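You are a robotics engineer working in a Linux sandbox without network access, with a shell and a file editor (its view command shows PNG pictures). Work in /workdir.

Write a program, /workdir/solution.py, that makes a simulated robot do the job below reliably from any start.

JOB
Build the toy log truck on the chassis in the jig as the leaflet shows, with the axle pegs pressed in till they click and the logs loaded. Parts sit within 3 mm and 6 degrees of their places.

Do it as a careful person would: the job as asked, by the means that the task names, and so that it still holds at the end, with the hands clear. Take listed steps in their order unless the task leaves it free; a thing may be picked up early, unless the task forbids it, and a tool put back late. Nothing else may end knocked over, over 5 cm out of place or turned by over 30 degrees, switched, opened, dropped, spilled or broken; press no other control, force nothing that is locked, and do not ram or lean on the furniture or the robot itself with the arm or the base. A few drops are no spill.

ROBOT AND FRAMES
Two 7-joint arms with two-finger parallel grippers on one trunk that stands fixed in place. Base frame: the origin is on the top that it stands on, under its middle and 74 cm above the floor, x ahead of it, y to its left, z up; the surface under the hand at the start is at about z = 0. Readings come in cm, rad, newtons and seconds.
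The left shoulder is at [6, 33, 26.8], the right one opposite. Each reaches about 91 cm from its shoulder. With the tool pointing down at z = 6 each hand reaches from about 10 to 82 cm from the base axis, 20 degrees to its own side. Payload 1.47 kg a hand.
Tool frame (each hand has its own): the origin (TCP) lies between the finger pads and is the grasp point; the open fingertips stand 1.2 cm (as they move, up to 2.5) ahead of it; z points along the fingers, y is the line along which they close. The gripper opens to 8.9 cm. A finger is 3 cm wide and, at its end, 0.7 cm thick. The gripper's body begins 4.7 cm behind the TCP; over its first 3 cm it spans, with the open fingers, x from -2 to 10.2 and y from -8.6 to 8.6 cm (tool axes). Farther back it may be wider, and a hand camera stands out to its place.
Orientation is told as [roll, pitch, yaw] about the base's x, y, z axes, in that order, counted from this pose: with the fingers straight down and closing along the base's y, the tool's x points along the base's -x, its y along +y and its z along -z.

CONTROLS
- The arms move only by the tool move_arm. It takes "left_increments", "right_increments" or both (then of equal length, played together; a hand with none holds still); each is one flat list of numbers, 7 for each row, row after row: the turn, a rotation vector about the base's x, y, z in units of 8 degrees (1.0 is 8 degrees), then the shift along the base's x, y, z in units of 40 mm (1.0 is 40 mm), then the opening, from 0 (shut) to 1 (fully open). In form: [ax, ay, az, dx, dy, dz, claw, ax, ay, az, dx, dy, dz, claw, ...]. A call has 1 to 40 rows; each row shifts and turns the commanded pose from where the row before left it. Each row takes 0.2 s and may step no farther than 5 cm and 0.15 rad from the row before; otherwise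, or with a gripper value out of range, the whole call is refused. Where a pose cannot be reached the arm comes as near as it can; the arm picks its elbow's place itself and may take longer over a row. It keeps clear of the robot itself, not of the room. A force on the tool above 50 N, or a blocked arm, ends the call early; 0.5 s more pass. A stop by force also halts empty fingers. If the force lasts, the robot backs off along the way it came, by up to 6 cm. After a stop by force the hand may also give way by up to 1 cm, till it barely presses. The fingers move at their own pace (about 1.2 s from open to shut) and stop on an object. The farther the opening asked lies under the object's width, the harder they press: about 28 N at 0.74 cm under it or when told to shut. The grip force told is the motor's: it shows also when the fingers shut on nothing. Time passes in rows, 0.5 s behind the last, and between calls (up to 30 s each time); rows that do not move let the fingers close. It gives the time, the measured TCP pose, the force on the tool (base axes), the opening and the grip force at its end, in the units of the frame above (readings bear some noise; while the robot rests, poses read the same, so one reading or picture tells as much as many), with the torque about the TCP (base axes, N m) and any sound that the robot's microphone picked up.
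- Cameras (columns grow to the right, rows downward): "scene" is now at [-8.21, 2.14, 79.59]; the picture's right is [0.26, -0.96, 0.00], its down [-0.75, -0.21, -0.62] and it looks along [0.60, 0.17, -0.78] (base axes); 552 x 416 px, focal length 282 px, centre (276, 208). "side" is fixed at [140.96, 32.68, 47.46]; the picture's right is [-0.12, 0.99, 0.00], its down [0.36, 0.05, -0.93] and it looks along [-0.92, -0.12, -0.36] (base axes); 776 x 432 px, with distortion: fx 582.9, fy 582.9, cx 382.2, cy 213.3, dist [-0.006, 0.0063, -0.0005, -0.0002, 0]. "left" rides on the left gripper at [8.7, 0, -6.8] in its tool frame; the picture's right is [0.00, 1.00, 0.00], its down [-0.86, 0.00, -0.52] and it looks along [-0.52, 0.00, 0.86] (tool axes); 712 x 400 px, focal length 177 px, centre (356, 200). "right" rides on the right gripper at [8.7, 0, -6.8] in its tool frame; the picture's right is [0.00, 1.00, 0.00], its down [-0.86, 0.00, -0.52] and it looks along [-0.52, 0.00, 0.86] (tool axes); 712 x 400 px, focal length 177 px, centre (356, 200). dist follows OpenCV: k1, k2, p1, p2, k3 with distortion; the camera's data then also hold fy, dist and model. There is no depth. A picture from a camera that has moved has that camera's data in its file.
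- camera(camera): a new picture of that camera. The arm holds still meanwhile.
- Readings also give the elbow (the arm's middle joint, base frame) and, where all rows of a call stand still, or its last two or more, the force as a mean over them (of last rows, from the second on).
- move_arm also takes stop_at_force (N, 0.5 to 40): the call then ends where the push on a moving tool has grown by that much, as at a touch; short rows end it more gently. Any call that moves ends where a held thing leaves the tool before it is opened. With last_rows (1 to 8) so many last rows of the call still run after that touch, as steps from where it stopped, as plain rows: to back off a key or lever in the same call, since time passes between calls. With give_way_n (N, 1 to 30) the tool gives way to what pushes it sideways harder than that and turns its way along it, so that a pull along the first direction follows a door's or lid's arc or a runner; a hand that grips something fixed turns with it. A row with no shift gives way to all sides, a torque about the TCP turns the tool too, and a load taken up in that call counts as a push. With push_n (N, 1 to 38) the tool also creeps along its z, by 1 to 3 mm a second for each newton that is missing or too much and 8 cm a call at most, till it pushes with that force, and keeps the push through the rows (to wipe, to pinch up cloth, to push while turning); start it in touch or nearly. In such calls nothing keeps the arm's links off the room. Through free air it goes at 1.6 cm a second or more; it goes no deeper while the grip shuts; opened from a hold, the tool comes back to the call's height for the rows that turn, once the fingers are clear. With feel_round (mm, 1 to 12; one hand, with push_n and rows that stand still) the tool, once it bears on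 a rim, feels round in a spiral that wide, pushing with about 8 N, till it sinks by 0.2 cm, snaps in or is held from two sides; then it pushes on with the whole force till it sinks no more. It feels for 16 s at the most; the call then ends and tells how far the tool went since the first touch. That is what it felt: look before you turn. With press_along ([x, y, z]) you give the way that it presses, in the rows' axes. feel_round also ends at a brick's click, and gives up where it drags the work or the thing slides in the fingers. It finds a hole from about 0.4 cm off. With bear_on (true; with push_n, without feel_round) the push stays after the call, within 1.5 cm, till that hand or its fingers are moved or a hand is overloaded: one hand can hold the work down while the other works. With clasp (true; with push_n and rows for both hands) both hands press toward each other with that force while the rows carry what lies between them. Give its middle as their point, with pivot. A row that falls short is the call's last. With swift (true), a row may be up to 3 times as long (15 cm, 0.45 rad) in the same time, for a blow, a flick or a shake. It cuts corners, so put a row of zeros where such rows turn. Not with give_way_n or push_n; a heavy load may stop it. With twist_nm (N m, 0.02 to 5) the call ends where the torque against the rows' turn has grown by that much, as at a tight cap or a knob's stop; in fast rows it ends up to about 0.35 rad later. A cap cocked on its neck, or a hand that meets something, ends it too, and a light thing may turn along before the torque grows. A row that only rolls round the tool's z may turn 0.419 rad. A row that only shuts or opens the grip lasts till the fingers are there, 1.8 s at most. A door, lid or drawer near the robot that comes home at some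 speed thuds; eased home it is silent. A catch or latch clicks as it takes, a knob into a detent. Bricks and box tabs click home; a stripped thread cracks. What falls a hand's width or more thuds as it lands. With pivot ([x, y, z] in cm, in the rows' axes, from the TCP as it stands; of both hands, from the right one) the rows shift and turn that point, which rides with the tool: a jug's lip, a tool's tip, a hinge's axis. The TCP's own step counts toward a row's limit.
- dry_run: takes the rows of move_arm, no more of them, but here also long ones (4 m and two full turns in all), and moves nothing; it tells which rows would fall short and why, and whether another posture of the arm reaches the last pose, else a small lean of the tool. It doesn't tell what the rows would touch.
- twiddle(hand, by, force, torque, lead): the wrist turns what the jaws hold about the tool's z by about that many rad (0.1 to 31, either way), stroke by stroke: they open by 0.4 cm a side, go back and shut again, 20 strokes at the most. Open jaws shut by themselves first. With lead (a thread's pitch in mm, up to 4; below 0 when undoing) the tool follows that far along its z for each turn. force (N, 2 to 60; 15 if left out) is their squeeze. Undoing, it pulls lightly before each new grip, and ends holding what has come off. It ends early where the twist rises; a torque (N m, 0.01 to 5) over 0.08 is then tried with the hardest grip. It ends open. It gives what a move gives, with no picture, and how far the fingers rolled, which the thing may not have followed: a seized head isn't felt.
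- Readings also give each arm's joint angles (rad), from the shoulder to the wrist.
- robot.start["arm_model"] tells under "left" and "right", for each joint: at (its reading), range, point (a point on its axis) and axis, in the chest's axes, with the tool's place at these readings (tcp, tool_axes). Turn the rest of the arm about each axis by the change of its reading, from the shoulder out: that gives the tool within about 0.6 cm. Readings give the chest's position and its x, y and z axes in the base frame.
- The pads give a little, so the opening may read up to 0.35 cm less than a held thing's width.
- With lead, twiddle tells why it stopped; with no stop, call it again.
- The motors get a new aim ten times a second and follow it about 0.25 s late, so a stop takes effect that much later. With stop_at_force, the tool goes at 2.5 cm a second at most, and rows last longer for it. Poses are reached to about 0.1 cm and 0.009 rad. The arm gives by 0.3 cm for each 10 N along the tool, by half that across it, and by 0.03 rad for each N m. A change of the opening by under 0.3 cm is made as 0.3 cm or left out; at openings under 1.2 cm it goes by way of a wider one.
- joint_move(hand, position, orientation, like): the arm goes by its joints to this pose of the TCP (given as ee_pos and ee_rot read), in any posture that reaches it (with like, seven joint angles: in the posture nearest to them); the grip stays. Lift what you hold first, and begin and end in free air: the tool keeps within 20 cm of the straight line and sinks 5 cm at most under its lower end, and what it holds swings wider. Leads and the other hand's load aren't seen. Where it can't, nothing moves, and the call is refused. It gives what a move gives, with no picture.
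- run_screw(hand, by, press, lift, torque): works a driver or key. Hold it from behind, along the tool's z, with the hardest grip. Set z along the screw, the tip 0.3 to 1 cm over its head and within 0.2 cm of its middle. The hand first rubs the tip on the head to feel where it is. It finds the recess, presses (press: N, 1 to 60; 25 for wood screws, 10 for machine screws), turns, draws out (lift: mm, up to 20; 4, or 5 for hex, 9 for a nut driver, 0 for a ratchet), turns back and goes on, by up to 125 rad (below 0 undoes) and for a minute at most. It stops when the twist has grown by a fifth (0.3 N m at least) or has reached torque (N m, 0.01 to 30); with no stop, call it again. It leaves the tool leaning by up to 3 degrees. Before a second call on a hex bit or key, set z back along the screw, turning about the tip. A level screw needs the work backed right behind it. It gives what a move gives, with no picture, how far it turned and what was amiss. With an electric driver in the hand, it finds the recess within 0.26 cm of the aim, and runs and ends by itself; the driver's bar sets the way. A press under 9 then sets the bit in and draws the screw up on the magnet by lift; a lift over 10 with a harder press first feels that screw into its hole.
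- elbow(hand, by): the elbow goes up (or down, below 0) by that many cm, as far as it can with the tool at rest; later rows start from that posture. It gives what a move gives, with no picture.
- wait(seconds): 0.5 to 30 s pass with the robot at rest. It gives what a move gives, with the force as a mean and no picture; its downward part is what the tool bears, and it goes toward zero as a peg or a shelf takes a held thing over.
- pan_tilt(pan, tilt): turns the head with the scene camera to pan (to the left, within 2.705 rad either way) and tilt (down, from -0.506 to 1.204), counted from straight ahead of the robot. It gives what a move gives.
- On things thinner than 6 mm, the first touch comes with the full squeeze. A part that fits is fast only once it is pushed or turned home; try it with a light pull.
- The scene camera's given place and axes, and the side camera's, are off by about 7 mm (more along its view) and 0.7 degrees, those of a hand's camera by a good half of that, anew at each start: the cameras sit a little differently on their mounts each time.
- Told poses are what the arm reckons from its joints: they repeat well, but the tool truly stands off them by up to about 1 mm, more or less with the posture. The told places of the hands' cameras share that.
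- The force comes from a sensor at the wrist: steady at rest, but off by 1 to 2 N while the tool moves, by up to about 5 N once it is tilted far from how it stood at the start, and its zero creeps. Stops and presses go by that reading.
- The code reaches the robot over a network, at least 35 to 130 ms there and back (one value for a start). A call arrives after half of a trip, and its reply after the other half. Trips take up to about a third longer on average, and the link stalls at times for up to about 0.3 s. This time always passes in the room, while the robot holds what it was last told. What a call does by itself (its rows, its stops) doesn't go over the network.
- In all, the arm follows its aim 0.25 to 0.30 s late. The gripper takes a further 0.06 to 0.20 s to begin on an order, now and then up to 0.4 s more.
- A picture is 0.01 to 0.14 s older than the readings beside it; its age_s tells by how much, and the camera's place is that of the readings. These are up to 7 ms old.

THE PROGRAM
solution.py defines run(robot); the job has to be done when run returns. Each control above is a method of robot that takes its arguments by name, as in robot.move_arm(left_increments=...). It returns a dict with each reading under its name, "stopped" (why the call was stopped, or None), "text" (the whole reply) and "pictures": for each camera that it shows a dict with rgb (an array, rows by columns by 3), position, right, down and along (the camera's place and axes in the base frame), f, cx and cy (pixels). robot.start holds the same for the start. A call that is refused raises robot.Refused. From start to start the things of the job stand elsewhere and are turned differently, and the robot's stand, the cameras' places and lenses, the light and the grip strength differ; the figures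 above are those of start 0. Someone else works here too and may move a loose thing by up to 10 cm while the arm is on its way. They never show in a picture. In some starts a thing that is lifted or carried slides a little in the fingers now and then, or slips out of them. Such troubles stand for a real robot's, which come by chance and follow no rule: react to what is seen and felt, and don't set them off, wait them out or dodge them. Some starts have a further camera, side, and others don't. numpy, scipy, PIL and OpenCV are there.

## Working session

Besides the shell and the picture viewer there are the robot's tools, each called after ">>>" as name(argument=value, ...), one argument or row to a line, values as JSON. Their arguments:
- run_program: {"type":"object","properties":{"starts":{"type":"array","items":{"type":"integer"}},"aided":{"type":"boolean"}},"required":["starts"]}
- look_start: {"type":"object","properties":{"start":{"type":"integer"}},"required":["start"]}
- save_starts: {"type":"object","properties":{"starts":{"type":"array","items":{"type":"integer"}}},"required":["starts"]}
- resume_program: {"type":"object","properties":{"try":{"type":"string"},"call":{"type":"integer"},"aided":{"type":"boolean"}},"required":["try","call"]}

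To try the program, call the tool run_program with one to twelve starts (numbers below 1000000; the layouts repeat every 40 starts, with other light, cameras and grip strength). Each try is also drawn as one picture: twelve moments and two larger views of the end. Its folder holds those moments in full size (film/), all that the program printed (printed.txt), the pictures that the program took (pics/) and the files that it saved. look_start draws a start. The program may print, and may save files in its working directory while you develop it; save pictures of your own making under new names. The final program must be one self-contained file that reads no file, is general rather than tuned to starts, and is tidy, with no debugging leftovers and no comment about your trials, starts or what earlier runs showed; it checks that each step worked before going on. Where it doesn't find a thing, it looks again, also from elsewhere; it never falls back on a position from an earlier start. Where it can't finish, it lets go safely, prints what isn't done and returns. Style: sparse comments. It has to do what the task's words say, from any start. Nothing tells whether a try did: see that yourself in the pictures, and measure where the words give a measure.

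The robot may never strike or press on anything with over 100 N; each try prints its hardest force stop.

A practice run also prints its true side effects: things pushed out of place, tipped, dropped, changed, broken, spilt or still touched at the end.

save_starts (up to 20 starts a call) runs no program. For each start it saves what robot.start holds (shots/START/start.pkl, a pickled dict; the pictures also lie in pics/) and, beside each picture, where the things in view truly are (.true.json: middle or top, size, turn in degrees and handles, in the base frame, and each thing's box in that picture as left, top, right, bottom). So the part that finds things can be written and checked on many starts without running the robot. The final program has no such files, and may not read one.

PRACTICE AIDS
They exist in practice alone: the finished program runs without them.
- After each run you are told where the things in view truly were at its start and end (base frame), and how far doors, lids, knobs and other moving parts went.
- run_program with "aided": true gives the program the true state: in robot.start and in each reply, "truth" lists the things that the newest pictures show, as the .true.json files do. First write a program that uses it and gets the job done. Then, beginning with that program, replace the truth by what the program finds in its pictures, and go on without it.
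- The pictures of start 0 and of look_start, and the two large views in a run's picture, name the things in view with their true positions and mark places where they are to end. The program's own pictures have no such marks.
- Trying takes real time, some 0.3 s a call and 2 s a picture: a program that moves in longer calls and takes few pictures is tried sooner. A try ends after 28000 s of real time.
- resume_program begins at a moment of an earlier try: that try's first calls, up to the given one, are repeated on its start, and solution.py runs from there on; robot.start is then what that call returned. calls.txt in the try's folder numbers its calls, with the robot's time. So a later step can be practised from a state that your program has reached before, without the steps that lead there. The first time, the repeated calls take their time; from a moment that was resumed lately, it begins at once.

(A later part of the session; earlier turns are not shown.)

```bash
cd /workdir && sed -n 1,420p solution.py
```

```text
"""Builds the toy log truck: wheels, axle pegs, cab, stakes and logs, in the leaflet's order.

The jig and the parts are found by fitting models of them to the camera's pictures. The left hand does the
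building and checks each step by sight, feel or sound. After a setback it takes stock of the bench and goes on.
"""
import collections
import contextlib
import functools
import itertools

import cv2
import numpy as np
from scipy.ndimage import gaussian_filter
from scipy.optimize import least_squares
from scipy.spatial.transform import Rotation

X, Y, Z = np.eye(3)
inv = np.linalg.inv
norm = np.linalg.norm


class Setback(Exception):
    """A step went wrong in a way that a new attempt may mend."""


# ---------------------------------------------------------------- poses (4 x 4, cm)

def unit(v):
    v = np.asarray(v, float)
    return v / np.maximum(norm(v, axis=-1, keepdims=True), 1e-12)


def dot(a, b):
    return (a * b).sum(-1)


def square_to(axis, v):
    """The direction of what is left of v across an axis."""
    return unit(v - axis * dot(axis, v)[..., None])


def rot(vector):
    return Rotation.from_rotvec(vector).as_matrix()


def rotvec(matrix):
    return Rotation.from_matrix(matrix[:3, :3]).as_rotvec()


def pose(place=(0, 0, 0), turn=np.eye(3)):
    T = np.eye(4)
    T[:3, :3], T[:3, 3] = turn, place
    return T


def about(axis, degrees):
    return rot(np.radians(degrees) * np.asarray(axis, float))


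def apply(T, points):
    return np.asarray(points, float) @ T[:3, :3].T + T[:3, 3]


def shifted(T, by):
    return pose(T[:3, 3] + by, T[:3, :3])


def nudged(T, step):
    return pose(T[:3, 3] + step[:3], rot(step[3:6]) @ T[:3, :3])


def offset(T, origin):
    return np.r_[T[:3, 3] - origin[:3, 3], rotvec(T[:3, :3] @ origin[:3, :3].T)]


def turn_onto(a, b):
    axis = np.cross(a, b)
    return rot(unit(axis) * np.arctan2(norm(axis), np.dot(a, b)))


def angle(a, b):
    return np.degrees(np.arccos(np.clip(dot(unit(a), unit(b)), -1, 1)))


def heading_of(way):
    return np.degrees(np.arctan2(way[1], way[0]))


def hand_axes(heading, lean=0.0):
    """Tool axes with the camera toward `heading` and the fingers leaning that way by `lean`."""
    return about(Z, heading) @ about(Y, -lean) @ np.diag([1.0, -1.0, -1.0])


# ---------------------------------------------------------------- shapes of the kit

PAINT = {'table': (165, 168, 178), 'floor': (118, 102, 78), 'board': (78, 102, 130), 'jig': (112, 140, 168),
         'chassis': (205, 138, 100), 'hole': (28, 18, 14), 'wheel': (92, 66, 54),
         'peg': (222, 210, 188), 'stake': (182, 76, 56), 'log': (186, 160, 128),
         'cab': (208, 190, 160), 'paper': (245, 245, 242), 'finger': (30, 30, 32), 'hand': (190, 190, 195)}
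PAINTS = list(PAINT)


def box(paint, xs, ys, zs):
    low, high = np.sort([xs, ys, zs], axis=1).T
    return [(False, pose((low + high) / 2), (high - low) / 2, PAINTS.index(paint))]


def turned(paint, outline, at=np.eye(4)):
    """A turned part along z; the outline is a list of (height, radius)."""
    return [(True, at @ pose(Z * (z0 + z1) / 2), np.array([r0, r1, (z1 - z0) / 2]), PAINTS.index(paint))
            for (z0, r0), (z1, r1) in zip(outline, outline[1:]) if z1 > z0]


def spot(paint, radius, place, facing):
    return turned(paint, [(-0.01, radius), (0.01, radius)], along(place, facing))


def along(place, axis):
    axis = unit(axis)
    return pose(place, turn_onto(Z, axis) if axis[2] > -0.999 else about(X, 180))


def placed(shape, T):
    return [(round_, T @ own, size, paint) for round_, own, size, paint in shape]


def cradle(x, y):
    shape = []
    for s in SIDES:
        shape += box('jig', (x + s * 1.4, x + s * 2.15), (y - 0.7, y + 0.7), (BOARD, 1.82))
        shape += box('jig', (x - 1.2, x + 1.2), (y + s * 0.75, y + s * 1.2), (BOARD, 1.87))
    return shape


def chassis():
    shape = box('chassis', (-10.5, 10.5), (-3.8, 3.8), (3.0, DECK))
    shape += box('chassis', (-10.0, 0.0), (-0.14, 0.14), (DECK, DECK + 0.68))
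    for x in (4.2, 8.2):
        shape += turned('peg', [(DECK, 0.33), (6.38, 0.33), (6.55, 0.18)], pose((x, 0, 0)))
    for x, s in itertools.product((-9, -1), SIDES):
        shape += spot('hole', 0.395, (x, 3 * s, DECK), Z)
    return shape


def landmarks():
    shape = chassis() + box('board', (-19.5, 14.47), (-34.97, 34.97), (0, BOARD))
    return shape + box('jig', (-7.0, 1.5), (-32.48, -23.98), (BOARD, 2.7))


def fittings():
    shape = []
    for s in SIDES:
        shape += box('jig', (-3.2, 3.2), (3.82 * s, 4.36 * s), (BOARD, 3.55))
        shape += box('jig', (10.52 * s, 11.4 * s), (-2.0, 2.0), (BOARD, 3.55))
        for x in (6.5, 11.5):
            shape += box('jig', (x - 0.85, x + 0.85), (15.8 * s, 18.6 * s), (BOARD, 3.18))
        for x, y in ((AXLES[0], 4.6), (AXLES[1], 4.6), (-8, 18), (0, 18)):
            shape += cradle(x, y * s)
    return shape


def cab_shape():
    shape = box('cab', (-3.9, 3.9), (-2.5, 2.5), (0, 2.6)) + box('cab', (-3.9, 0.3), (-2.5, 2.5), (2.6, 5.8))
    for s in SIDES:
        shape += spot('hole', 1.09, (-1.8, 2.5 * s, 4.0), Y) + spot('stake', 0.52, (3.9, 1.4 * s, 1.5), X)
    return shape


# The jig's frame: origin on the bench under the chassis's middle, x toward the cab's end.
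BOARD, DECK, AXLE, BENCH_EDGE = 1.4, 5.2, 3.9, 21.4
SIDES, AXLES = (-1, 1), (-6.2, 6.6)
LANDMARKS, FITTINGS = landmarks(), fittings()
JIG = LANDMARKS + FITTINGS

# Round parts have their axis along z; a peg's and a stake's origin is at its shoulder.
SHAPES = {
    'wheel': turned('wheel', [(-0.7, 2.29), (-0.5, 2.49), (0.5, 2.49), (0.7, 2.29)])
    + spot('hole', 0.37, 0.7 * Z, Z) + spot('hole', 0.37, -0.7 * Z, Z),
    'peg': turned('peg', [(-3.4, 0.18), (-3.23, 0.335), (0, 0.335), (0, 0.73), (0.87, 0.73), (1.1, 0.5)]),
    'stake': turned('stake', [(-1.1, 0.18), (-0.93, 0.335), (0, 0.335), (0, 0.59), (4.03, 0.59), (4.3, 0.4)]),
    'log': turned('log', [(-5.7, 0.97), (-5.57, 1.09), (5.57, 1.09), (5.7, 0.97)]),
    'cab': cab_shape()}
BULK = {'wheel': 0.8, 'peg': 0.4, 'stake': 0.45, 'log': 0.8, 'cab': 1.5}
PLAY = {'wheel': 0.3, 'peg': 0.3, 'stake': 0.3, 'log': 0.5, 'cab': 0.3}
HOLDERS = {
    'wheel': [along((x, 18 * s, AXLE), s * Y) for s in SIDES for x in (-8, 0)],
    'peg': [along((x, 19 * s, 3.21), s * Y) for s in SIDES for x in (6.5, 11.5)],
    'stake': [pose((x, y, 2.7)) for y in (-25.5, -31) for x in (0, -5.5)],
    'log': [along((x, y, 2.5), X) for x, y in ((-6.95, 25.4), (-6.95, 30.9), (7.52, 28.4))]}
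STEPS = ([('wheel', along((AXLES[axle], 4.6 * s, AXLE), s * Y)) for axle, s in ((1, -1), (1, 1), (0, 1), (0, -1))]
         + [('peg', along((x, 5.35 * s, AXLE), s * Y)) for s in SIDES for x in AXLES]
         + [('cab', pose((6.2, 0, DECK)))]
         + [('stake', pose((x, 3 * s, DECK))) for s in SIDES[::-1] for x in (-1, -9)]
         + [('log', along((-5, y, z), X)) for y, z in ((-1.27, 6.3), (1.27, 6.3), (0, 8.1))])


def near(kind, a, b, distance, degrees):
    """Whether two poses of a part agree so closely, apart from turns that don't show."""
    tilt = np.degrees(norm(offset(a, b)[3:])) if kind == 'cab' else angle(a[:3, 2], b[:3, 2])
    if kind in ('wheel', 'log'):
        tilt = min(tilt, 180 - tilt)
    return norm((a - b)[:3, 3]) < distance and tilt < degrees


def in_holder(kind, T):
    return any(near(kind, T, holder, 0.4, 5) for holder in HOLDERS.get(kind, []))


def finger_reach(width):
    """How far the fingertips stand ahead of the TCP at this opening."""
    return np.sqrt(5.5 ** 2 - (width / 2 - 0.9) ** 2) - 3.0


def gripper(width):
    tip = finger_reach(width)
    shape = box('hand', (-2.0, 2.0), (-4.5, 4.5), (-7.7, -4.7))
    for s in SIDES:
        for wide, inner, outer, back, front in ((1.5, 0, 0.7, 4.2, 0), (1.5, 0.7, 1.3, 4.2, 2.0),
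                                                (1.7, 0.3, 2.0, 5.5, 3.7), (1.7, 1.0, 3.4, 7.0, 5.2),
                                                (1.7, 2.0, 4.2, 10.5, 6.6)):
            shape += box('finger', (-wide, wide), s * (width / 2 + np.array([inner, outer])),
                         (tip - back, tip - front))
    return shape


WRIST = (box('hand', (-3.8, 3.8), (-5.2, 5.2), (-15, -7.7)) + box('hand', (-4.5, 4.5), (-4.5, 4.5), (-29, -15))
         + box('hand', (6.0, 10.2), (-2.3, 2.3), (-10, -5.2)))


# ---------------------------------------------------------------- seeing

WASHED_OUT = 235


def tone(rgb):
    """Log colour in which light and shade count for less than hue."""
    r, g, b = np.moveaxis(np.log(np.maximum(rgb, 0) + 10.0), -1, 0)
    return np.stack([(r + g + b) / 4, r - b, 1.5 * (g - (r + b) / 2)], -1)


class View:
    def __init__(self, picture):
        axes = np.column_stack([picture['right'], picture['down'], picture['along']])
        self.eye = pose(picture['position'], Rotation.from_matrix(axes).as_matrix())
        self.rgb = np.ascontiguousarray(picture['rgb'], np.float32)
        self.f = np.array([picture['f'], picture.get('fy', picture['f'])], float)
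        self.centre = np.array([picture['cx'], picture['cy']], float) - 0.5
        self.size, self.white = np.array(self.rgb.shape[1::-1]), 255.0

    def project(self, points):
        local = (points - self.eye[:3, 3]) @ self.eye[:3, :3]
        depth = local[..., 2]
        return local[..., :2] / np.maximum(depth, 0.1)[..., None] * self.f + self.centre, depth

    def rays(self, pixels):
        flat = (pixels - self.centre) / self.f
        return np.concatenate([flat, np.ones_like(flat[..., :1])], -1) @ self.eye[:3, :3].T

    def shows(self, pixels, depth, margin=2):
        return (depth > 1) & (pixels > margin).all(-1) & (pixels < self.size - 1 - margin).all(-1)

    def sample(self, pixels, image=None):
        pixels = pixels.astype(np.float32)
        return cv2.remap(self.rgb if image is None else image, pixels[..., 0], pixels[..., 1],
                         cv2.INTER_LINEAR, borderMode=cv2.BORDER_REPLICATE)


def hit_box(o, d, size):
    d = np.where(np.abs(d) < 1e-9, 1e-9, d)
    enter, leave = -o / d - size / np.abs(d), -o / d + size / np.abs(d)
    t = enter.max(1)
    return np.where((t < leave.min(1)) & (t > 0), t, np.inf), -np.eye(3)[enter.argmax(1)] * np.sign(d)


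def hit_cone(o, d, size):
    r0, r1, half = size
    slope = (r1 - r0) / (2 * half)
    r = (r0 + r1) / 2 + slope * o[2]
    a = d[:, 0] ** 2 + d[:, 1] ** 2 - (slope * d[:, 2]) ** 2
    b = d[:, :2] @ o[:2] - r * slope * d[:, 2]
    root = b * b - a * (o[:2] @ o[:2] - r * r)
    t = (-b - np.sqrt(np.abs(root))) / np.where(np.abs(a) < 1e-12, 1e-12, a)
    p = o + t[:, None] * d
    t = np.where((root > 0) & (np.abs(p[:, 2]) <= half) & (t > 0), t, np.inf)
    normal = unit(np.column_stack([unit(p[:, :2]), np.full(len(p), -slope)]))
    if abs(o[2]) > half:
        end = np.sign(o[2])
        cap = (end * half - o[2]) / np.where(np.abs(d[:, 2]) < 1e-9, 1e-9, d[:, 2])
        on = (cap > 0) & (norm(o[:2] + cap[:, None] * d[:, :2], axis=1) <= (r1 if end > 0 else r0))
        t[on], normal[on] = cap[on], end * Z
    return t, normal


def cast(solids, origin, rays):
    """Depth, paint and surface normal of the first thing that each ray meets."""
    depth = np.where(rays[:, 2] < -1e-3, -origin[2] / np.minimum(rays[:, 2], -1e-3), 1e4)
    paint, normal = (origin[0] + depth * rays[:, 0] > BENCH_EDGE).astype(int), np.tile(Z, (len(rays), 1))
    ways = unit(rays)
    for round_, T, size, own in solids:
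        to = T[:3, 3] - origin
        hits = np.flatnonzero(to @ to - (ways @ to) ** 2 < size @ size)
        if len(hits):
            t, n = (hit_cone if round_ else hit_box)(-to @ T[:3, :3], rays[hits] @ T[:3, :3], size)
            first = t < depth[hits]
            hits = hits[first]
            depth[hits], paint[hits], normal[hits] = t[first], own, n[first] @ T[:3, :3].T
    return depth, paint, normal


def looks(paint, normal, white=255.0):
    """The colours of lit surfaces, in a picture that shows nothing brighter than `white`."""
    return np.minimum(np.array(list(PAINT.values()), float)[paint] * (0.68 + 0.32 * normal[..., 2:]), white)


def white_level(view):
    """The brightest colour, on the scale of the paints, that a view's exposure can show."""
    pixels, depth = view.project(np.array([list(itertools.product(range(-16, 12, 2), range(-32, 33, 2), [BOARD]))]))
    return 255 * PAINT['board'][1] / np.median(view.sample(pixels)[view.shows(pixels, depth), 1])


def outlines(solids, view, spacing):
    """Points and tangents along the edges and silhouettes of some solids."""
    points, tangents = [], []
    for round_, T, size, _ in solids:
        eye = (view.eye[:3, 3] - T[:3, 3]) @ T[:3, :3]
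        step = spacing * max(norm(eye), 8.0) / view.f[0]
        lines, own, ways = [], [], []
        if round_:
            r0, r1, half = size
            for r, z in ((r0, -half), (r1, half))[int(half < 0.02):]:
                a = np.linspace(0, 2 * np.pi, max(10, int(2 * np.pi * r / step)), endpoint=False)
                own.append(np.column_stack([r * np.cos(a), r * np.sin(a), np.full(len(a), z)]))
                ways.append(np.column_stack([-np.sin(a), np.cos(a), 0 * a]))
            ratio = ((r0 + r1) / 2 + (r1 - r0) / (2 * half) * eye[2]) / max(norm(eye[:2]), 1e-6)
            if abs(ratio) < 1 and half > 0.02:
                for a in np.arctan2(eye[1], eye[0]) + np.arccos(ratio) * np.array(SIDES):
                    out = np.array([np.cos(a), np.sin(a), 0])
                    lines.append((r0 * out - half * Z, r1 * out + half * Z))
        else:
            for k, a, b in itertools.product(range(3), SIDES, SIDES):
                corner = np.roll([1.0, a, b], k) * size
                if (eye * np.sign(corner) > size)[np.arange(3) != k].any():
                    lines.append((corner - 2 * size[k] * np.eye(3)[k], corner))
        for a, b in lines:
            n = max(1, int(norm(b - a) / step))
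            own.append(a + np.outer((np.arange(n) + 0.5) / n, b - a))
            ways.append(np.tile(unit(b - a), (n, 1)))
        if own:
            points.append(apply(T, np.vstack(own)))
            tangents.append(np.vstack(ways) @ T[:3, :3].T)
    return np.vstack(points), np.vstack(tangents)


class Edges:
    """The edges of `solids` that a view should show, and where its picture has them.

    Of a `shaded` thing only the outline counts.
    """

    def __init__(self, view, solids, others, reach, spacing=2.5, shaded=False):
        points, tangents = outlines(solids, view, spacing)
        pixels, depth = view.project(points)
        way = view.project(points + 0.01 * tangents)[0] - pixels
        keep = view.shows(pixels, depth) & (norm(way, axis=1) * depth > 0.002 * view.f[0])
        points, pixels, depth = points[keep], pixels[keep], depth[keep]
        across = unit(way[keep])[:, ::-1] * (1, -1)
        rays = view.rays(np.vstack([pixels + s * across for s in (-1.3, 1.3, -0.1, 0.1, -3.0, 3.0)]))
        far, paint, normal = (a.reshape(6, len(points), *a.shape[1:])
                              for a in cast(solids + others, view.eye[:3, 3], rays))
        colours = looks(paint, normal, view.white)
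        contrast, close, wide = tone(colours[1::2]) - tone(colours[::2])
        keep = (norm(contrast, axis=1) > 0.13) & (far[2:4].min(0) > depth - 0.15)
        keep &= (dot(unit(contrast), unit(close)) > 0.7) & (norm(close, axis=1) > 0.5 * norm(contrast, axis=1))
        keep &= (paint < PAINTS.index('finger')).all(0)
        if keep.any():
            line = pixels[:, None] + np.linspace(-reach, reach, 5)[:, None] * across[:, None]
            keep &= view.sample(line).min((1, 2)) < WASHED_OUT
        contrasts = [contrast]
        if shaded:
            keep &= paint[0] != paint[1]
            light = np.where(far[:2] < far[1::-1], 0.25, 1.0)[..., None]
            contrasts.append(tone(light[1] * colours[1]) - tone(light[0] * colours[0]))
        self.view, self.points, self.pixels, self.across = view, points[keep], pixels[keep], across[keep]
        self.shift = self.weight = np.zeros(0)
        if keep.any():
            self.search(np.array(contrasts)[:, keep, None], reach)
            self.weight *= np.where(dot(unit(contrast), unit(wide))[keep] > 0.7, 1.0, 0.4)

    def search(self, contrasts, reach):
        steps = np.arange(-2 * reach - 6, 2 * reach + 7) / 2
        line = self.pixels[:, None] + steps[:, None] * self.across[:, None]
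        side = self.across[:, None, ::-1] * (0.8, -0.8)
        colour = sum(self.view.sample(line + s * side) for s in (-1, 0, 1)) / 3
        tones = tone(colour)
        rise = tones[:, 4:] - tones[:, :-4]
        match = (rise * unit(contrasts)).sum(-1)
        match *= np.clip(match / (norm(rise, axis=-1) + 1e-6), 0, 1)
        match = (match / np.maximum(norm(contrasts, axis=-1), norm(contrasts[0], axis=-1) / 2)).max(0)[:, 4:-4]
        score = np.tanh(match) * np.exp(-0.5 * (steps[6:-6] / (0.9 * reach + 0.5)) ** 2)
        rows, best = np.arange(len(score))[:, None], score.argmax(1)[:, None]
        self.weight = np.clip((match[rows, best][:, 0] - 0.15) / 0.35, 0, 1)
        at = best + 6
        for _ in range(2):
            part = colour[rows, at + np.arange(-4, 5)]
            slope = (np.diff(part, axis=1) * unit(part[:, -2] - part[:, 1])[:, None]).sum(-1)
            slope = np.maximum(slope - 0.3 * slope.max(1, keepdims=True), 0) + 1e-6
            middle = at[:, 0] + slope @ (np.arange(8) - 3.5) / slope.sum(1)
            at = np.clip(np.round(middle).astype(int), 4, len(steps) - 5)[:, None]
        self.shift = steps[0] + middle / 2

    def terms(self, motion, centre):
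        """Residuals (px) after moving the points by `motion`, and their slopes by shift and turn."""
        points = apply(motion, self.points)
        pixels, depth = self.view.project(points)
        residual = self.shift - ((pixels - self.pixels) * self.across).sum(1)
        pull = np.column_stack([self.across * self.view.f, -((pixels - self.view.centre) * self.across).sum(1)])
        pull = pull / np.maximum(depth, 0.1)[:, None] @ self.view.eye[:3, :3].T
        return residual, np.hstack([pull, np.cross(points - centre, pull)])
```

>>> run_program(
  starts=[236,237,238,239,240,241,242,243,244,245,246,247],
)

```text
start 236: the program ran to its end; ended at 631 s after 436 calls; force stops 0; side effects: none; picture: runs/031_start236/film.png
truly, at the start (base frame, cm): log truck cab middle [63.7, 3.0, 4.3], turned 62.0 degrees; walnut truck wheel middle [59.7, -12.4, 3.9], turned 45.0 degrees; walnut truck wheel middle [34.3, 13.0, 3.9], turned 45.0 degrees; walnut truck wheel middle [54.0, -18.1, 3.9], turned 45.0 degrees; walnut truck wheel middle [28.6, 7.4, 3.9], turned 45.0 degrees; red stake middle [65.1, -17.7, 4.3], turned 135.0 degrees; red stake middle [61.2, -21.6, 4.3], turned 135.0 degrees; red stake middle [68.9, -21.6, 4.3], turned 135.0 degrees; red stake middle [65.0, -25.5, 4.3], turned 135.0 degrees; oak toy log middle [24.1, 13.4, 2.5], turned 135.0 degrees; oak toy log middle [20.2, 17.3, 2.5], turned 135.0 degrees; oak toy log middle [32.2, 25.8, 2.5], turned 135.0 degrees; headed axle peg middle [67.8, -4.2, 3.2], turned -136.0 degrees; headed axle peg middle [42.5, 21.1, 3.2], turned -135.0 degrees; headed axle peg middle [64.2, -7.7, 3.2], turned -136.0 degrees; headed axle peg middle [39.0, 17.6, 3.2], turned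 -135.0 degrees
truly, at the end (base frame, cm): log truck cab middle [51.3, 4.7, 8.1], turned 135.0 degrees; walnut truck wheel middle [54.9, 1.8, 3.9], turned 45.0 degrees; walnut truck wheel middle [48.5, 8.2, 3.9], turned -136.0 degrees; walnut truck wheel middle [45.9, -7.3, 3.9], turned 45.0 degrees; walnut truck wheel middle [39.4, -0.8, 3.9], turned 45.0 degrees; red stake middle [44.2, 1.7, 6.8], turned -165.0 degrees; red stake middle [38.5, -3.9, 6.8], turned 75.0 degrees; red stake middle [48.5, -2.5, 6.8], turned 179.0 degrees; red stake middle [42.8, -8.2, 6.8], turned 90.0 degrees; oak toy log middle [44.2, -4.2, 6.3], turned -45.0 degrees; oak toy log middle [42.6, -2.4, 6.3], turned 135.0 degrees; oak toy log middle [43.6, -3.2, 8.1], turned 135.0 degrees; headed axle peg middle [54.6, 2.0, 3.9], turned -135.0 degrees; headed axle peg middle [48.8, 7.9, 3.9], turned -135.0 degrees; headed axle peg middle [45.6, -7.0, 3.9], turned -135.0 degrees; headed axle peg middle [39.7, -1.1, 3.9], turned -135.0 degrees
The truck is built.

start 237: the program ran to its end; ended at 630 s after 441 calls; force stops 0; side effects: none; picture: runs/031_start237/film.png
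truly, at the start (base frame, cm): log truck cab middle [66.8, 33.7, 3.6], turned 55.0 degrees; walnut truck wheel middle [66.8, 8.8, 3.9], turned 45.0 degrees; walnut truck wheel middle [41.3, 34.2, 3.9], turned 45.0 degrees; walnut truck wheel middle [61.1, 3.1, 3.9], turned 45.0 degrees; walnut truck wheel middle [35.7, 28.6, 3.9], turned 45.0 degrees; red stake middle [72.1, 3.5, 4.3], turned 135.0 degrees; red stake middle [68.2, -0.4, 4.3], turned 135.0 degrees; red stake middle [76.0, -0.4, 4.3], turned 135.0 degrees; red stake middle [72.1, -4.3, 4.3], turned 135.0 degrees; oak toy log middle [31.2, 34.6, 2.5], turned 135.0 degrees; oak toy log middle [27.3, 38.5, 2.5], turned 135.0 degrees; oak toy log middle [39.3, 47.0, 2.5], turned 135.0 degrees; headed axle peg middle [74.9, 17.0, 3.2], turned -136.0 degrees; headed axle peg middle [49.6, 42.3, 3.2], turned -135.0 degrees; headed axle peg middle [71.3, 13.5, 3.2], turned -136.0 degrees; headed axle peg middle [46.1, 38.8, 3.2], turned -135.0 degrees
truly, at the end (base frame, cm): log truck cab middle [58.4, 25.8, 8.1], turned 135.0 degrees; walnut truck wheel middle [62.0, 23.0, 3.9], turned -135.0 degrees; walnut truck wheel middle [55.6, 29.4, 3.9], turned -135.0 degrees; walnut truck wheel middle [52.9, 13.9, 3.9], turned 45.0 degrees; walnut truck wheel middle [46.5, 20.4, 3.9], turned 46.0 degrees; red stake middle [51.2, 23.0, 6.8], turned 165.0 degrees; red stake middle [45.6, 17.3, 6.8], turned 165.0 degrees; red stake middle [55.6, 18.5, 6.8], turned -164.0 degrees; red stake middle [49.8, 13.0, 6.8], turned 120.0 degrees; oak toy log middle [51.5, 17.0, 6.3], turned 134.0 degrees; oak toy log middle [49.6, 18.9, 6.3], turned 135.0 degrees; oak toy log middle [50.6, 18.0, 8.0], turned 135.0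 degrees; headed axle peg middle [61.7, 23.2, 3.9], turned -135.0 degrees; headed axle peg middle [55.8, 29.1, 3.9], turned -135.0 degrees; headed axle peg middle [52.6, 14.2, 3.9], turned -134.0 degrees; headed axle peg middle [46.8, 20.0, 3.9], turned -135.0 degrees
Setback: the cab slipped out of the fingers
The truck is built.

start 238: the program ran to its end; ended at 719 s after 500 calls; force stops 0; side effects: none; picture: runs/031_start238/film.png
truly, at the start (base frame, cm): log truck cab middle [57.8, 11.0, 4.3], turned -23.0 degrees; walnut truck wheel middle [66.8, 8.8, 3.9], turned 45.0 degrees; walnut truck wheel middle [41.3, 34.2, 3.9], turned 45.0 degrees; walnut truck wheel middle [61.1, 3.1, 3.9], turned 45.0 degrees; walnut truck wheel middle [35.7, 28.6, 3.9], turned 45.0 degrees; red stake middle [72.1, 3.5, 4.3], turned 135.0 degrees; red stake middle [68.2, -0.4, 4.3], turned 135.0 degrees; red stake middle [76.0, -0.4, 4.3], turned 135.0 degrees; red stake middle [72.1, -4.3, 4.3], turned 135.0 degrees; oak toy log middle [31.2, 34.6, 2.5], turned 135.0 degrees; oak toy log middle [27.3, 38.5, 2.5], turned 135.0 degrees; oak toy log middle [39.3, 47.0, 2.5], turned 135.0 degrees; headed axle peg middle [74.9, 17.0, 3.2], turned -136.0 degrees; headed axle peg middle [49.6, 42.3, 3.2], turned -135.0 degrees; headed axle peg middle [71.3, 13.5, 3.2], turned -136.0 degrees; headed axle peg middle [46.1, 38.8, 3.2], turned -135.0 degrees
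truly, at the end (base frame, cm): log truck cab middle [58.4, 25.9, 8.1], turned 135.0 degrees; walnut truck wheel middle [62.0, 23.0, 3.9], turned -135.0 degrees; walnut truck wheel middle [52.9, 14.0, 3.9], turned -135.0 degrees; walnut truck wheel middle [46.5, 20.4, 3.9], turned 45.0 degrees; walnut truck wheel middle [55.6, 29.4, 3.9], turned -135.0 degrees; red stake middle [51.2, 23.0, 6.8], turned 165.0 degrees; red stake middle [45.5, 17.4, 6.8], turned 165.0 degrees; red stake middle [55.5, 18.7, 6.8], turned -165.0 degrees; red stake middle [49.9, 13.1, 6.8], turned 120.0 degrees; oak toy log middle [51.5, 17.3, 6.3], turned 135.0 degrees; oak toy log middle [49.7, 19.2, 6.3], turned 135.0 degrees; oak toy log middle [50.6, 18.2, 8.0], turned 135.0 degrees; headed axle peg middle [61.7, 23.3, 3.9], turned -135.0 degrees; headed axle peg middle [55.8, 29.1, 3.9], turned -135.0 degrees; headed axle peg middle [52.6, 14.3, 3.9], turned -135.0 degrees; headed axle peg middle [46.8, 20.1, 3.9], turned -135.0 degrees
Setback: the wheel slipped out of the fingers
The truck is built.

start 239: the program ran to its end; ended at 781 s after 532 calls; force stops 0; side effects: none; picture: runs/031_start239/film.png
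truly, at the start (base frame, cm): log truck cab middle [58.0, 16.7, 4.3], turned -127.0 degrees; walnut truck wheel middle [66.8, 15.9, 3.9], turned 45.0 degrees; walnut truck wheel middle [41.3, 41.3, 3.9], turned 45.0 degrees; walnut truck wheel middle [61.1, 10.2, 3.9], turned 45.0 degrees; walnut truck wheel middle [35.7, 35.7, 3.9], turned 45.0 degrees; red stake middle [72.1, 10.6, 4.3], turned 135.0 degrees; red stake middle [68.2, 6.7, 4.3], turned 135.0 degrees; red stake middle [76.0, 6.7, 4.3], turned 135.0 degrees; red stake middle [72.1, 2.8, 4.3], turned 135.0 degrees; oak toy log middle [31.2, 41.7, 2.5], turned 135.0 degrees; oak toy log middle [27.3, 45.6, 2.5], turned 135.0 degrees; oak toy log middle [39.3, 54.0, 2.5], turned 135.0 degrees; headed axle peg middle [74.9, 24.1, 3.2], turned -136.0 degrees; headed axle peg middle [49.6, 49.4, 3.2], turned -135.0 degrees; headed axle peg middle [71.3, 20.6, 3.2], turned -136.0 degrees; headed axle peg middle [46.1, 45.9, 3.2], turned -135.0 degrees
truly, at the end (base frame, cm): log truck cab middle [58.4, 32.9, 8.1], turned 135.0 degrees; walnut truck wheel middle [62.0, 30.1, 3.9], turned -134.0 degrees; walnut truck wheel middle [55.5, 36.5, 3.9], turned -135.0 degrees; walnut truck wheel middle [52.9, 21.0, 3.9], turned 45.0 degrees; walnut truck wheel middle [46.5, 27.5, 3.9], turned 45.0 degrees; red stake middle [51.2, 30.0, 6.8], turned 165.0 degrees; red stake middle [45.6, 24.4, 6.8], turned 150.0 degrees; red stake middle [55.5, 25.8, 6.8], turned 149.0 degrees; red stake middle [49.9, 20.1, 6.8], turned -81.0 degrees; oak toy log middle [51.3, 24.2, 6.3], turned 135.0 degrees; oak toy log middle [49.7, 26.0, 6.3], turned 135.0 degrees; oak toy log middle [50.6, 25.1, 8.1], turned 135.0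 degrees; headed axle peg middle [61.7, 30.4, 3.9], turned -135.0 degrees; headed axle peg middle [55.8, 36.2, 3.9], turned -135.0 degrees; headed axle peg middle [52.7, 21.3, 3.9], turned -134.0 degrees; headed axle peg middle [46.7, 27.2, 3.9], turned -135.0 degrees
Setback: the stake slipped out of the fingers
Setback: the hand was stopped on its way
The truck is built.

start 240: the program ran to its end; ended at 730 s after 507 calls; force stops 0; side effects: none; picture: runs/031_start240/film.png
truly, at the start (base frame, cm): log truck cab middle [81.1, 19.3, 3.6], turned 34.0 degrees; walnut truck wheel middle [66.8, 8.8, 3.9], turned 45.0 degrees; walnut truck wheel middle [41.3, 34.2, 3.9], turned 45.0 degrees; walnut truck wheel middle [61.1, 3.1, 3.9], turned 45.0 degrees; walnut truck wheel middle [35.7, 28.6, 3.9], turned 45.0 degrees; red stake middle [72.1, 3.5, 4.3], turned 135.0 degrees; red stake middle [68.2, -0.4, 4.3], turned 135.0 degrees; red stake middle [76.0, -0.4, 4.3], turned 135.0 degrees; red stake middle [72.1, -4.3, 4.3], turned 135.0 degrees; oak toy log middle [31.2, 34.6, 2.5], turned 135.0 degrees; oak toy log middle [27.3, 38.5, 2.5], turned 135.0 degrees; oak toy log middle [39.3, 47.0, 2.5], turned 135.0 degrees; headed axle peg middle [74.9, 17.0, 3.2], turned -136.0 degrees; headed axle peg middle [49.6, 42.3, 3.2], turned -135.0 degrees; headed axle peg middle [71.3, 13.5, 3.2], turned -136.0 degrees; headed axle peg middle [46.1, 38.8, 3.2], turned -135.0 degrees
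truly, at the end (base frame, cm): log truck cab middle [58.4, 25.9, 8.1], turned 135.0 degrees; walnut truck wheel middle [62.0, 23.0, 3.9], turned -134.0 degrees; walnut truck wheel middle [55.6, 29.5, 3.9], turned -135.0 degrees; walnut truck wheel middle [52.9, 14.0, 3.9], turned 45.0 degrees; walnut truck wheel middle [46.5, 20.4, 3.9], turned 46.0 degrees; red stake middle [51.3, 23.0, 6.8], turned 176.0 degrees; red stake middle [45.6, 17.4, 6.8], turned 148.0 degrees; red stake middle [55.6, 18.7, 6.8], turned -165.0 degrees; red stake middle [50.0, 13.1, 6.8], turned 167.0 degrees; oak toy log middle [51.6, 17.2, 6.3], turned 134.0 degrees; oak toy log middle [49.8, 19.1, 6.3], turned 135.0 degrees; oak toy log middle [50.7, 18.2, 8.1], turned 135.0 degrees; headed axle peg middle [61.8, 23.2, 3.9], turned -135.0 degrees; headed axle peg middle [55.9, 29.1, 3.9], turned -135.0 degrees; headed axle peg middle [52.7, 14.3, 3.9], turned -134.0 degrees; headed axle peg middle [46.9, 20.1, 3.9], turned -135.0 degrees
Setback: the peg is not where it was
Setback: the stake is not where it was
The truck is built.

start 241: the program ran to its end; ended at 562 s after 393 calls; force stops 0; side effects: none; picture: runs/031_start241/film.png
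truly, at the start (base frame, cm): log truck cab middle [71.1, -11.4, 4.3], turned 65.0 degrees; walnut truck wheel middle [66.8, 8.8, 3.9], turned 45.0 degrees; walnut truck wheel middle [41.3, 34.2, 3.9], turned 45.0 degrees; walnut truck wheel middle [61.1, 3.1, 3.9], turned 45.0 degrees; walnut truck wheel middle [35.7, 28.6, 3.9], turned 45.0 degrees; red stake middle [72.1, 3.5, 4.3], turned 135.0 degrees; red stake middle [68.2, -0.4, 4.3], turned 135.0 degrees; red stake middle [76.0, -0.4, 4.3], turned 135.0 degrees; red stake middle [72.1, -4.3, 4.3], turned 135.0 degrees; oak toy log middle [31.2, 34.6, 2.5], turned 135.0 degrees; oak toy log middle [27.3, 38.5, 2.5], turned 135.0 degrees; oak toy log middle [39.3, 47.0, 2.5], turned 135.0 degrees; headed axle peg middle [74.9, 17.0, 3.2], turned -136.0 degrees; headed axle peg middle [49.6, 42.3, 3.2], turned -135.0 degrees; headed axle peg middle [71.3, 13.5, 3.2], turned -136.0 degrees; headed axle peg middle [46.1, 38.8, 3.2], turned -135.0 degrees
truly, at the end (base frame, cm): log truck cab middle [58.4, 25.9, 8.1], turned 135.0 degrees; walnut truck wheel middle [62.0, 23.0, 3.9], turned -135.0 degrees; walnut truck wheel middle [55.6, 29.5, 3.9], turned -135.0 degrees; walnut truck wheel middle [52.9, 13.9, 3.9], turned 45.0 degrees; walnut truck wheel middle [46.6, 20.4, 3.9], turned 48.0 degrees; red stake middle [51.2, 23.0, 6.8], turned 165.0 degrees; red stake middle [45.6, 17.3, 6.8], turned 165.0 degrees; red stake middle [55.6, 18.6, 6.8], turned -165.0 degrees; red stake middle [50.0, 13.0, 6.8], turned 150.0 degrees; oak toy log middle [51.6, 17.0, 6.3], turned 135.0 degrees; oak toy log middle [49.6, 18.9, 6.3], turned 135.0 degrees; oak toy log middle [50.7, 18.0, 8.0], turned 135.0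 degrees; headed axle peg middle [61.7, 23.3, 3.9], turned -135.0 degrees; headed axle peg middle [55.8, 29.2, 3.9], turned -135.0 degrees; headed axle peg middle [52.7, 14.2, 3.9], turned -134.0 degrees; headed axle peg middle [46.8, 20.1, 3.9], turned -135.0 degrees
The truck is built.

start 242: the program ran to its end; ended at 642 s after 458 calls; force stops 0; side effects: none; picture: runs/031_start242/film.png
truly, at the start (base frame, cm): log truck cab middle [85.3, 15.5, 3.7], turned 128.0 degrees; walnut truck wheel middle [66.8, 8.8, 3.9], turned 45.0 degrees; walnut truck wheel middle [41.3, 34.2, 3.9], turned 45.0 degrees; walnut truck wheel middle [61.1, 3.1, 3.9], turned 45.0 degrees; walnut truck wheel middle [35.7, 28.6, 3.9], turned 45.0 degrees; red stake middle [72.1, 3.5, 4.3], turned 135.0 degrees; red stake middle [68.2, -0.4, 4.3], turned 135.0 degrees; red stake middle [76.0, -0.4, 4.3], turned 135.0 degrees; red stake middle [72.1, -4.3, 4.3], turned 135.0 degrees; oak toy log middle [31.2, 34.6, 2.5], turned 135.0 degrees; oak toy log middle [27.3, 38.5, 2.5], turned 135.0 degrees; oak toy log middle [39.3, 47.0, 2.5], turned 135.0 degrees; headed axle peg middle [74.9, 17.0, 3.2], turned -136.0 degrees; headed axle peg middle [49.6, 42.3, 3.2], turned -135.0 degrees; headed axle peg middle [71.3, 13.5, 3.2], turned -136.0 degrees; headed axle peg middle [46.1, 38.8, 3.2], turned -135.0 degrees
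truly, at the end (base frame, cm): log truck cab middle [58.4, 25.9, 8.1], turned 135.0 degrees; walnut truck wheel middle [62.0, 23.0, 3.9], turned -135.0 degrees; walnut truck wheel middle [55.6, 29.4, 3.9], turned -135.0 degrees; walnut truck wheel middle [52.9, 13.9, 3.9], turned 45.0 degrees; walnut truck wheel middle [46.5, 20.4, 3.9], turned 45.0 degrees; red stake middle [51.3, 22.9, 6.8], turned 165.0 degrees; red stake middle [45.6, 17.3, 6.8], turned 165.0 degrees; red stake middle [55.6, 18.7, 6.8], turned -166.0 degrees; red stake middle [49.9, 13.1, 6.8], turned 120.0 degrees; oak toy log middle [51.4, 17.1, 6.3], turned 135.0 degrees; oak toy log middle [49.7, 18.8, 6.3], turned 135.0 degrees; oak toy log middle [50.5, 17.9, 8.1], turned 135.0 degrees; headed axle peg middle [61.7, 23.3, 3.9], turned -135.0 degrees; headed axle peg middle [55.9, 29.1, 3.9], turned -135.0 degrees; headed axle peg middle [52.7, 14.2, 3.9], turned -134.0 degrees; headed axle peg middle [46.8, 20.0, 3.9], turned -135.0 degrees
Setback: the cab slipped out of the fingers
The truck is built.

start 243: the program ran to its end; ended at 553 s after 408 calls; force stops 0; side effects: none; picture: runs/031_start243/film.png
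truly, at the start (base frame, cm): log truck cab middle [84.2, 15.4, 4.3], turned -51.0 degrees; walnut truck wheel middle [66.8, 15.9, 3.9], turned 45.0 degrees; walnut truck wheel middle [41.3, 41.3, 3.9], turned 45.0 degrees; walnut truck wheel middle [61.1, 10.2, 3.9], turned 45.0 degrees; walnut truck wheel middle [35.7, 35.7, 3.9], turned 45.0 degrees; red stake middle [72.1, 10.6, 4.3], turned 135.0 degrees; red stake middle [68.2, 6.7, 4.3], turned 135.0 degrees; red stake middle [76.0, 6.7, 4.3], turned 135.0 degrees; red stake middle [72.1, 2.8, 4.3], turned 135.0 degrees; oak toy log middle [31.2, 41.7, 2.5], turned 135.0 degrees; oak toy log middle [27.3, 45.6, 2.5], turned 135.0 degrees; oak toy log middle [39.3, 54.0, 2.5], turned 135.0 degrees; headed axle peg middle [74.9, 24.1, 3.2], turned -136.0 degrees; headed axle peg middle [49.6, 49.4, 3.2], turned -135.0 degrees; headed axle peg middle [71.3, 20.6, 3.2], turned -136.0 degrees; headed axle peg middle [46.1, 45.9, 3.2], turned -135.0 degrees
truly, at the end (base frame, cm): log truck cab middle [58.4, 33.0, 8.1], turned 135.0 degrees; walnut truck wheel middle [62.0, 30.1, 3.9], turned -129.0 degrees; walnut truck wheel middle [55.5, 36.5, 3.9], turned -135.0 degrees; walnut truck wheel middle [52.9, 21.0, 3.9], turned 45.0 degrees; walnut truck wheel middle [46.5, 27.5, 3.9], turned 45.0 degrees; red stake middle [51.3, 30.0, 6.8], turned 165.0 degrees; red stake middle [45.6, 24.3, 6.8], turned 150.0 degrees; red stake middle [55.6, 25.8, 6.8], turned 150.0 degrees; red stake middle [50.0, 20.1, 6.8], turned 165.0 degrees; oak toy log middle [51.5, 24.1, 6.3], turned 135.0 degrees; oak toy log middle [49.8, 25.9, 6.3], turned 136.0 degrees; oak toy log middle [50.6, 25.0, 8.1], turned 135.0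 degrees; headed axle peg middle [61.7, 30.4, 3.9], turned -135.0 degrees; headed axle peg middle [55.8, 36.2, 3.9], turned -134.0 degrees; headed axle peg middle [52.7, 21.3, 3.9], turned -134.0 degrees; headed axle peg middle [46.8, 27.1, 3.9], turned -135.0 degrees
The truck is built.

start 244: the program ran to its end; ended at 541 s after 387 calls; force stops 0; side effects: none; picture: runs/031_start244/film.png
truly, at the start (base frame, cm): log truck cab middle [59.1, -4.8, 4.3], turned -139.0 degrees; walnut truck wheel middle [66.8, 8.8, 3.9], turned 45.0 degrees; walnut truck wheel middle [41.3, 34.2, 3.9], turned 45.0 degrees; walnut truck wheel middle [61.1, 3.1, 3.9], turned 45.0 degrees; walnut truck wheel middle [35.7, 28.6, 3.9], turned 45.0 degrees; red stake middle [72.1, 3.5, 4.3], turned 135.0 degrees; red stake middle [68.2, -0.4, 4.3], turned 135.0 degrees; red stake middle [76.0, -0.4, 4.3], turned 135.0 degrees; red stake middle [72.1, -4.3, 4.3], turned 135.0 degrees; oak toy log middle [31.2, 34.6, 2.5], turned 135.0 degrees; oak toy log middle [27.3, 38.5, 2.5], turned 135.0 degrees; oak toy log middle [39.3, 47.0, 2.5], turned 135.0 degrees; headed axle peg middle [74.9, 17.0, 3.2], turned -136.0 degrees; headed axle peg middle [49.6, 42.3, 3.2], turned -135.0 degrees; headed axle peg middle [71.3, 13.5, 3.2], turned -136.0 degrees; headed axle peg middle [46.1, 38.8, 3.2], turned -135.0 degrees
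truly, at the end (base frame, cm): log truck cab middle [58.4, 25.9, 8.1], turned 135.0 degrees; walnut truck wheel middle [62.0, 23.0, 3.9], turned -135.0 degrees; walnut truck wheel middle [55.6, 29.4, 3.9], turned -135.0 degrees; walnut truck wheel middle [53.0, 14.0, 3.9], turned 45.0 degrees; walnut truck wheel middle [46.4, 20.4, 3.9], turned 45.0 degrees; red stake middle [51.1, 23.0, 6.8], turned 165.0 degrees; red stake middle [45.5, 17.3, 6.8], turned 166.0 degrees; red stake middle [55.5, 18.6, 6.8], turned -165.0 degrees; red stake middle [49.9, 13.1, 6.8], turned 150.0 degrees; oak toy log middle [51.5, 17.2, 6.3], turned 135.0 degrees; oak toy log middle [49.6, 19.0, 6.3], turned 135.0 degrees; oak toy log middle [50.5, 18.0, 8.1], turned 135.0 degrees; headed axle peg middle [61.7, 23.3, 3.9], turned -135.0 degrees; headed axle peg middle [55.8, 29.1, 3.9], turned -135.0 degrees; headed axle peg middle [52.6, 14.2, 3.9], turned -134.0 degrees; headed axle peg middle [46.7, 20.1, 3.9], turned -135.0 degrees
The truck is built.

start 245: the program ran to its end; ended at 946 s after 596 calls; force stops 0; side effects: none; picture: runs/031_start245/film.png
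truly, at the start (base frame, cm): log truck cab middle [84.6, 20.5, 4.1], turned -77.0 degrees; walnut truck wheel middle [66.8, 15.9, 3.9], turned 45.0 degrees; walnut truck wheel middle [41.3, 41.3, 3.9], turned 45.0 degrees; walnut truck wheel middle [61.1, 10.2, 3.9], turned 45.0 degrees; walnut truck wheel middle [35.7, 35.7, 3.9], turned 45.0 degrees; red stake middle [72.1, 10.6, 4.3], turned 135.0 degrees; red stake middle [68.2, 6.7, 4.3], turned 135.0 degrees; red stake middle [76.0, 6.7, 4.3], turned 135.0 degrees; red stake middle [72.1, 2.8, 4.3], turned 135.0 degrees; oak toy log middle [31.2, 41.7, 2.5], turned 135.0 degrees; oak toy log middle [27.3, 45.6, 2.5], turned 135.0 degrees; oak toy log middle [39.3, 54.0, 2.5], turned 135.0 degrees; headed axle peg middle [74.9, 24.1, 3.2], turned -136.0 degrees; headed axle peg middle [49.6, 49.4, 3.2], turned -135.0 degrees; headed axle peg middle [71.3, 20.6, 3.2], turned -136.0 degrees; headed axle peg middle [46.1, 45.9, 3.2], turned -135.0 degrees
truly, at the end (base frame, cm): log truck cab middle [84.6, 20.5, 4.0], turned -76.0 degrees; walnut truck wheel middle [62.0, 30.1, 3.9], turned -126.0 degrees; walnut truck wheel middle [55.5, 36.5, 3.9], turned -135.0 degrees; walnut truck wheel middle [53.0, 21.0, 3.9], turned 45.0 degrees; walnut truck wheel middle [52.4, 9.3, 3.9], turned 90.0 degrees; red stake middle [72.1, 10.6, 4.3], turned 135.0 degrees; red stake middle [68.2, 6.7, 4.3], turned 135.0 degrees; red stake middle [76.0, 6.7, 4.3], turned 135.0 degrees; red stake middle [72.1, 2.8, 4.3], turned 135.0 degrees; oak toy log middle [31.2, 41.7, 2.5], turned 135.0 degrees; oak toy log middle [27.3, 45.6, 2.5], turned 135.0 degrees; oak toy log middle [39.3, 54.0, 2.5], turned 135.0 degrees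; headed axle peg middle [61.7, 30.5, 3.9], turned -135.0 degrees; headed axle peg middle [49.6, 49.4, 3.2], turned -134.0 degrees; headed axle peg middle [52.7, 21.3, 3.9], turned -134.0 degrees; headed axle peg middle [51.1, 9.3, 3.8], turned -74.0 degrees
Setback: the peg did not click
Setback: the peg did not click
Setback: the peg did not stay where it was put
Setback: the peg is not where it was
Setback: the peg is not where it was
Setback: the peg is not where it was
Setback: the peg is not where it was
Setback: the peg did not stay where it was put
Not in place: 1 x wheel, 2 x peg, 4 x stake, 3 x log, 1 x cab

start 246: the program ran to its end; ended at 698 s after 472 calls; force stops 0; side effects: none; picture: runs/031_start246/film.png
truly, at the start (base frame, cm): log truck cab middle [76.2, 7.2, 4.3], turned 54.0 degrees; walnut truck wheel middle [66.8, 8.8, 3.9], turned 45.0 degrees; walnut truck wheel middle [41.3, 34.2, 3.9], turned 45.0 degrees; walnut truck wheel middle [61.1, 3.1, 3.9], turned 45.0 degrees; walnut truck wheel middle [35.7, 28.6, 3.9], turned 45.0 degrees; red stake middle [72.1, 3.5, 4.3], turned 135.0 degrees; red stake middle [68.2, -0.4, 4.3], turned 135.0 degrees; red stake middle [76.0, -0.4, 4.3], turned 135.0 degrees; red stake middle [72.1, -4.3, 4.3], turned 135.0 degrees; oak toy log middle [31.2, 34.6, 2.5], turned 135.0 degrees; oak toy log middle [27.3, 38.5, 2.5], turned 135.0 degrees; oak toy log middle [39.3, 47.0, 2.5], turned 135.0 degrees; headed axle peg middle [74.9, 17.0, 3.2], turned -136.0 degrees; headed axle peg middle [49.6, 42.3, 3.2], turned -135.0 degrees; headed axle peg middle [71.3, 13.5, 3.2], turned -136.0 degrees; headed axle peg middle [46.1, 38.8, 3.2], turned -135.0 degrees
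truly, at the end (base frame, cm): log truck cab middle [58.4, 25.8, 8.1], turned 135.0 degrees; walnut truck wheel middle [53.0, 13.9, 3.9], turned -135.0 degrees; walnut truck wheel middle [55.6, 29.4, 3.9], turned -135.0 degrees; walnut truck wheel middle [62.0, 23.0, 3.9], turned -135.0 degrees; walnut truck wheel middle [46.5, 20.4, 3.9], turned 45.0 degrees; red stake middle [51.2, 23.0, 6.8], turned 165.0 degrees; red stake middle [45.5, 17.4, 6.8], turned 165.0 degrees; red stake middle [55.5, 18.6, 6.8], turned -165.0 degrees; red stake middle [49.9, 13.0, 6.8], turned 120.0 degrees; oak toy log middle [51.6, 17.2, 6.3], turned 135.0 degrees; oak toy log middle [49.7, 19.1, 6.3], turned 135.0 degrees; oak toy log middle [50.5, 18.0, 8.0], turned 135.0 degrees; headed axle peg middle [61.7, 23.3, 3.9], turned -135.0 degrees; headed axle peg middle [55.8, 29.1, 3.9], turned -135.0 degrees; headed axle peg middle [52.6, 14.2, 3.9], turned -135.0 degrees; headed axle peg middle [46.8, 20.1, 3.9], turned -135.0 degrees
Setback: the wheel slipped out of the fingers
The truck is built.

start 247: the program ran to its end; ended at 594 s after 419 calls; force stops 0; side effects: none; picture: runs/031_start247/film.png
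truly, at the start (base frame, cm): log truck cab middle [65.7, 41.9, 2.9], turned 51.0 degrees; walnut truck wheel middle [66.8, 15.9, 3.9], turned 45.0 degrees; walnut truck wheel middle [41.3, 41.3, 3.9], turned 45.0 degrees; walnut truck wheel middle [61.1, 10.2, 3.9], turned 45.0 degrees; walnut truck wheel middle [35.7, 35.7, 3.9], turned 45.0 degrees; red stake middle [72.1, 10.6, 4.3], turned 135.0 degrees; red stake middle [68.2, 6.7, 4.3], turned 135.0 degrees; red stake middle [76.0, 6.7, 4.3], turned 135.0 degrees; red stake middle [72.1, 2.8, 4.3], turned 135.0 degrees; oak toy log middle [31.2, 41.7, 2.5], turned 135.0 degrees; oak toy log middle [27.3, 45.6, 2.5], turned 135.0 degrees; oak toy log middle [39.3, 54.0, 2.5], turned 135.0 degrees; headed axle peg middle [74.9, 24.1, 3.2], turned -136.0 degrees; headed axle peg middle [49.6, 49.4, 3.2], turned -135.0 degrees; headed axle peg middle [71.3, 20.6, 3.2], turned -136.0 degrees; headed axle peg middle [46.1, 45.9, 3.2], turned -135.0 degrees
truly, at the end (base frame, cm): log truck cab middle [58.5, 32.9, 8.1], turned 135.0 degrees; walnut truck wheel middle [62.0, 30.1, 3.9], turned -135.0 degrees; walnut truck wheel middle [55.6, 36.5, 3.9], turned -135.0 degrees; walnut truck wheel middle [52.9, 21.0, 3.9], turned 45.0 degrees; walnut truck wheel middle [46.5, 27.4, 3.9], turned 45.0 degrees; red stake middle [51.2, 30.2, 6.8], turned 165.0 degrees; red stake middle [45.5, 24.5, 6.8], turned 150.0 degrees; red stake middle [55.6, 25.8, 6.8], turned 150.0 degrees; red stake middle [49.9, 20.1, 6.8], turned 165.0 degrees; oak toy log middle [51.5, 24.2, 6.3], turned 135.0 degrees; oak toy log middle [49.6, 26.1, 6.3], turned 135.0 degrees; oak toy log middle [50.5, 25.2, 8.0], turned 135.0 degrees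; headed axle peg middle [61.8, 30.4, 3.9], turned -135.0 degrees; headed axle peg middle [55.9, 36.2, 3.9], turned -134.0 degrees; headed axle peg middle [52.7, 21.3, 3.9], turned -135.0 degrees; headed axle peg middle [46.8, 27.2, 3.9], turned -135.0 degrees
The truck is built.
```

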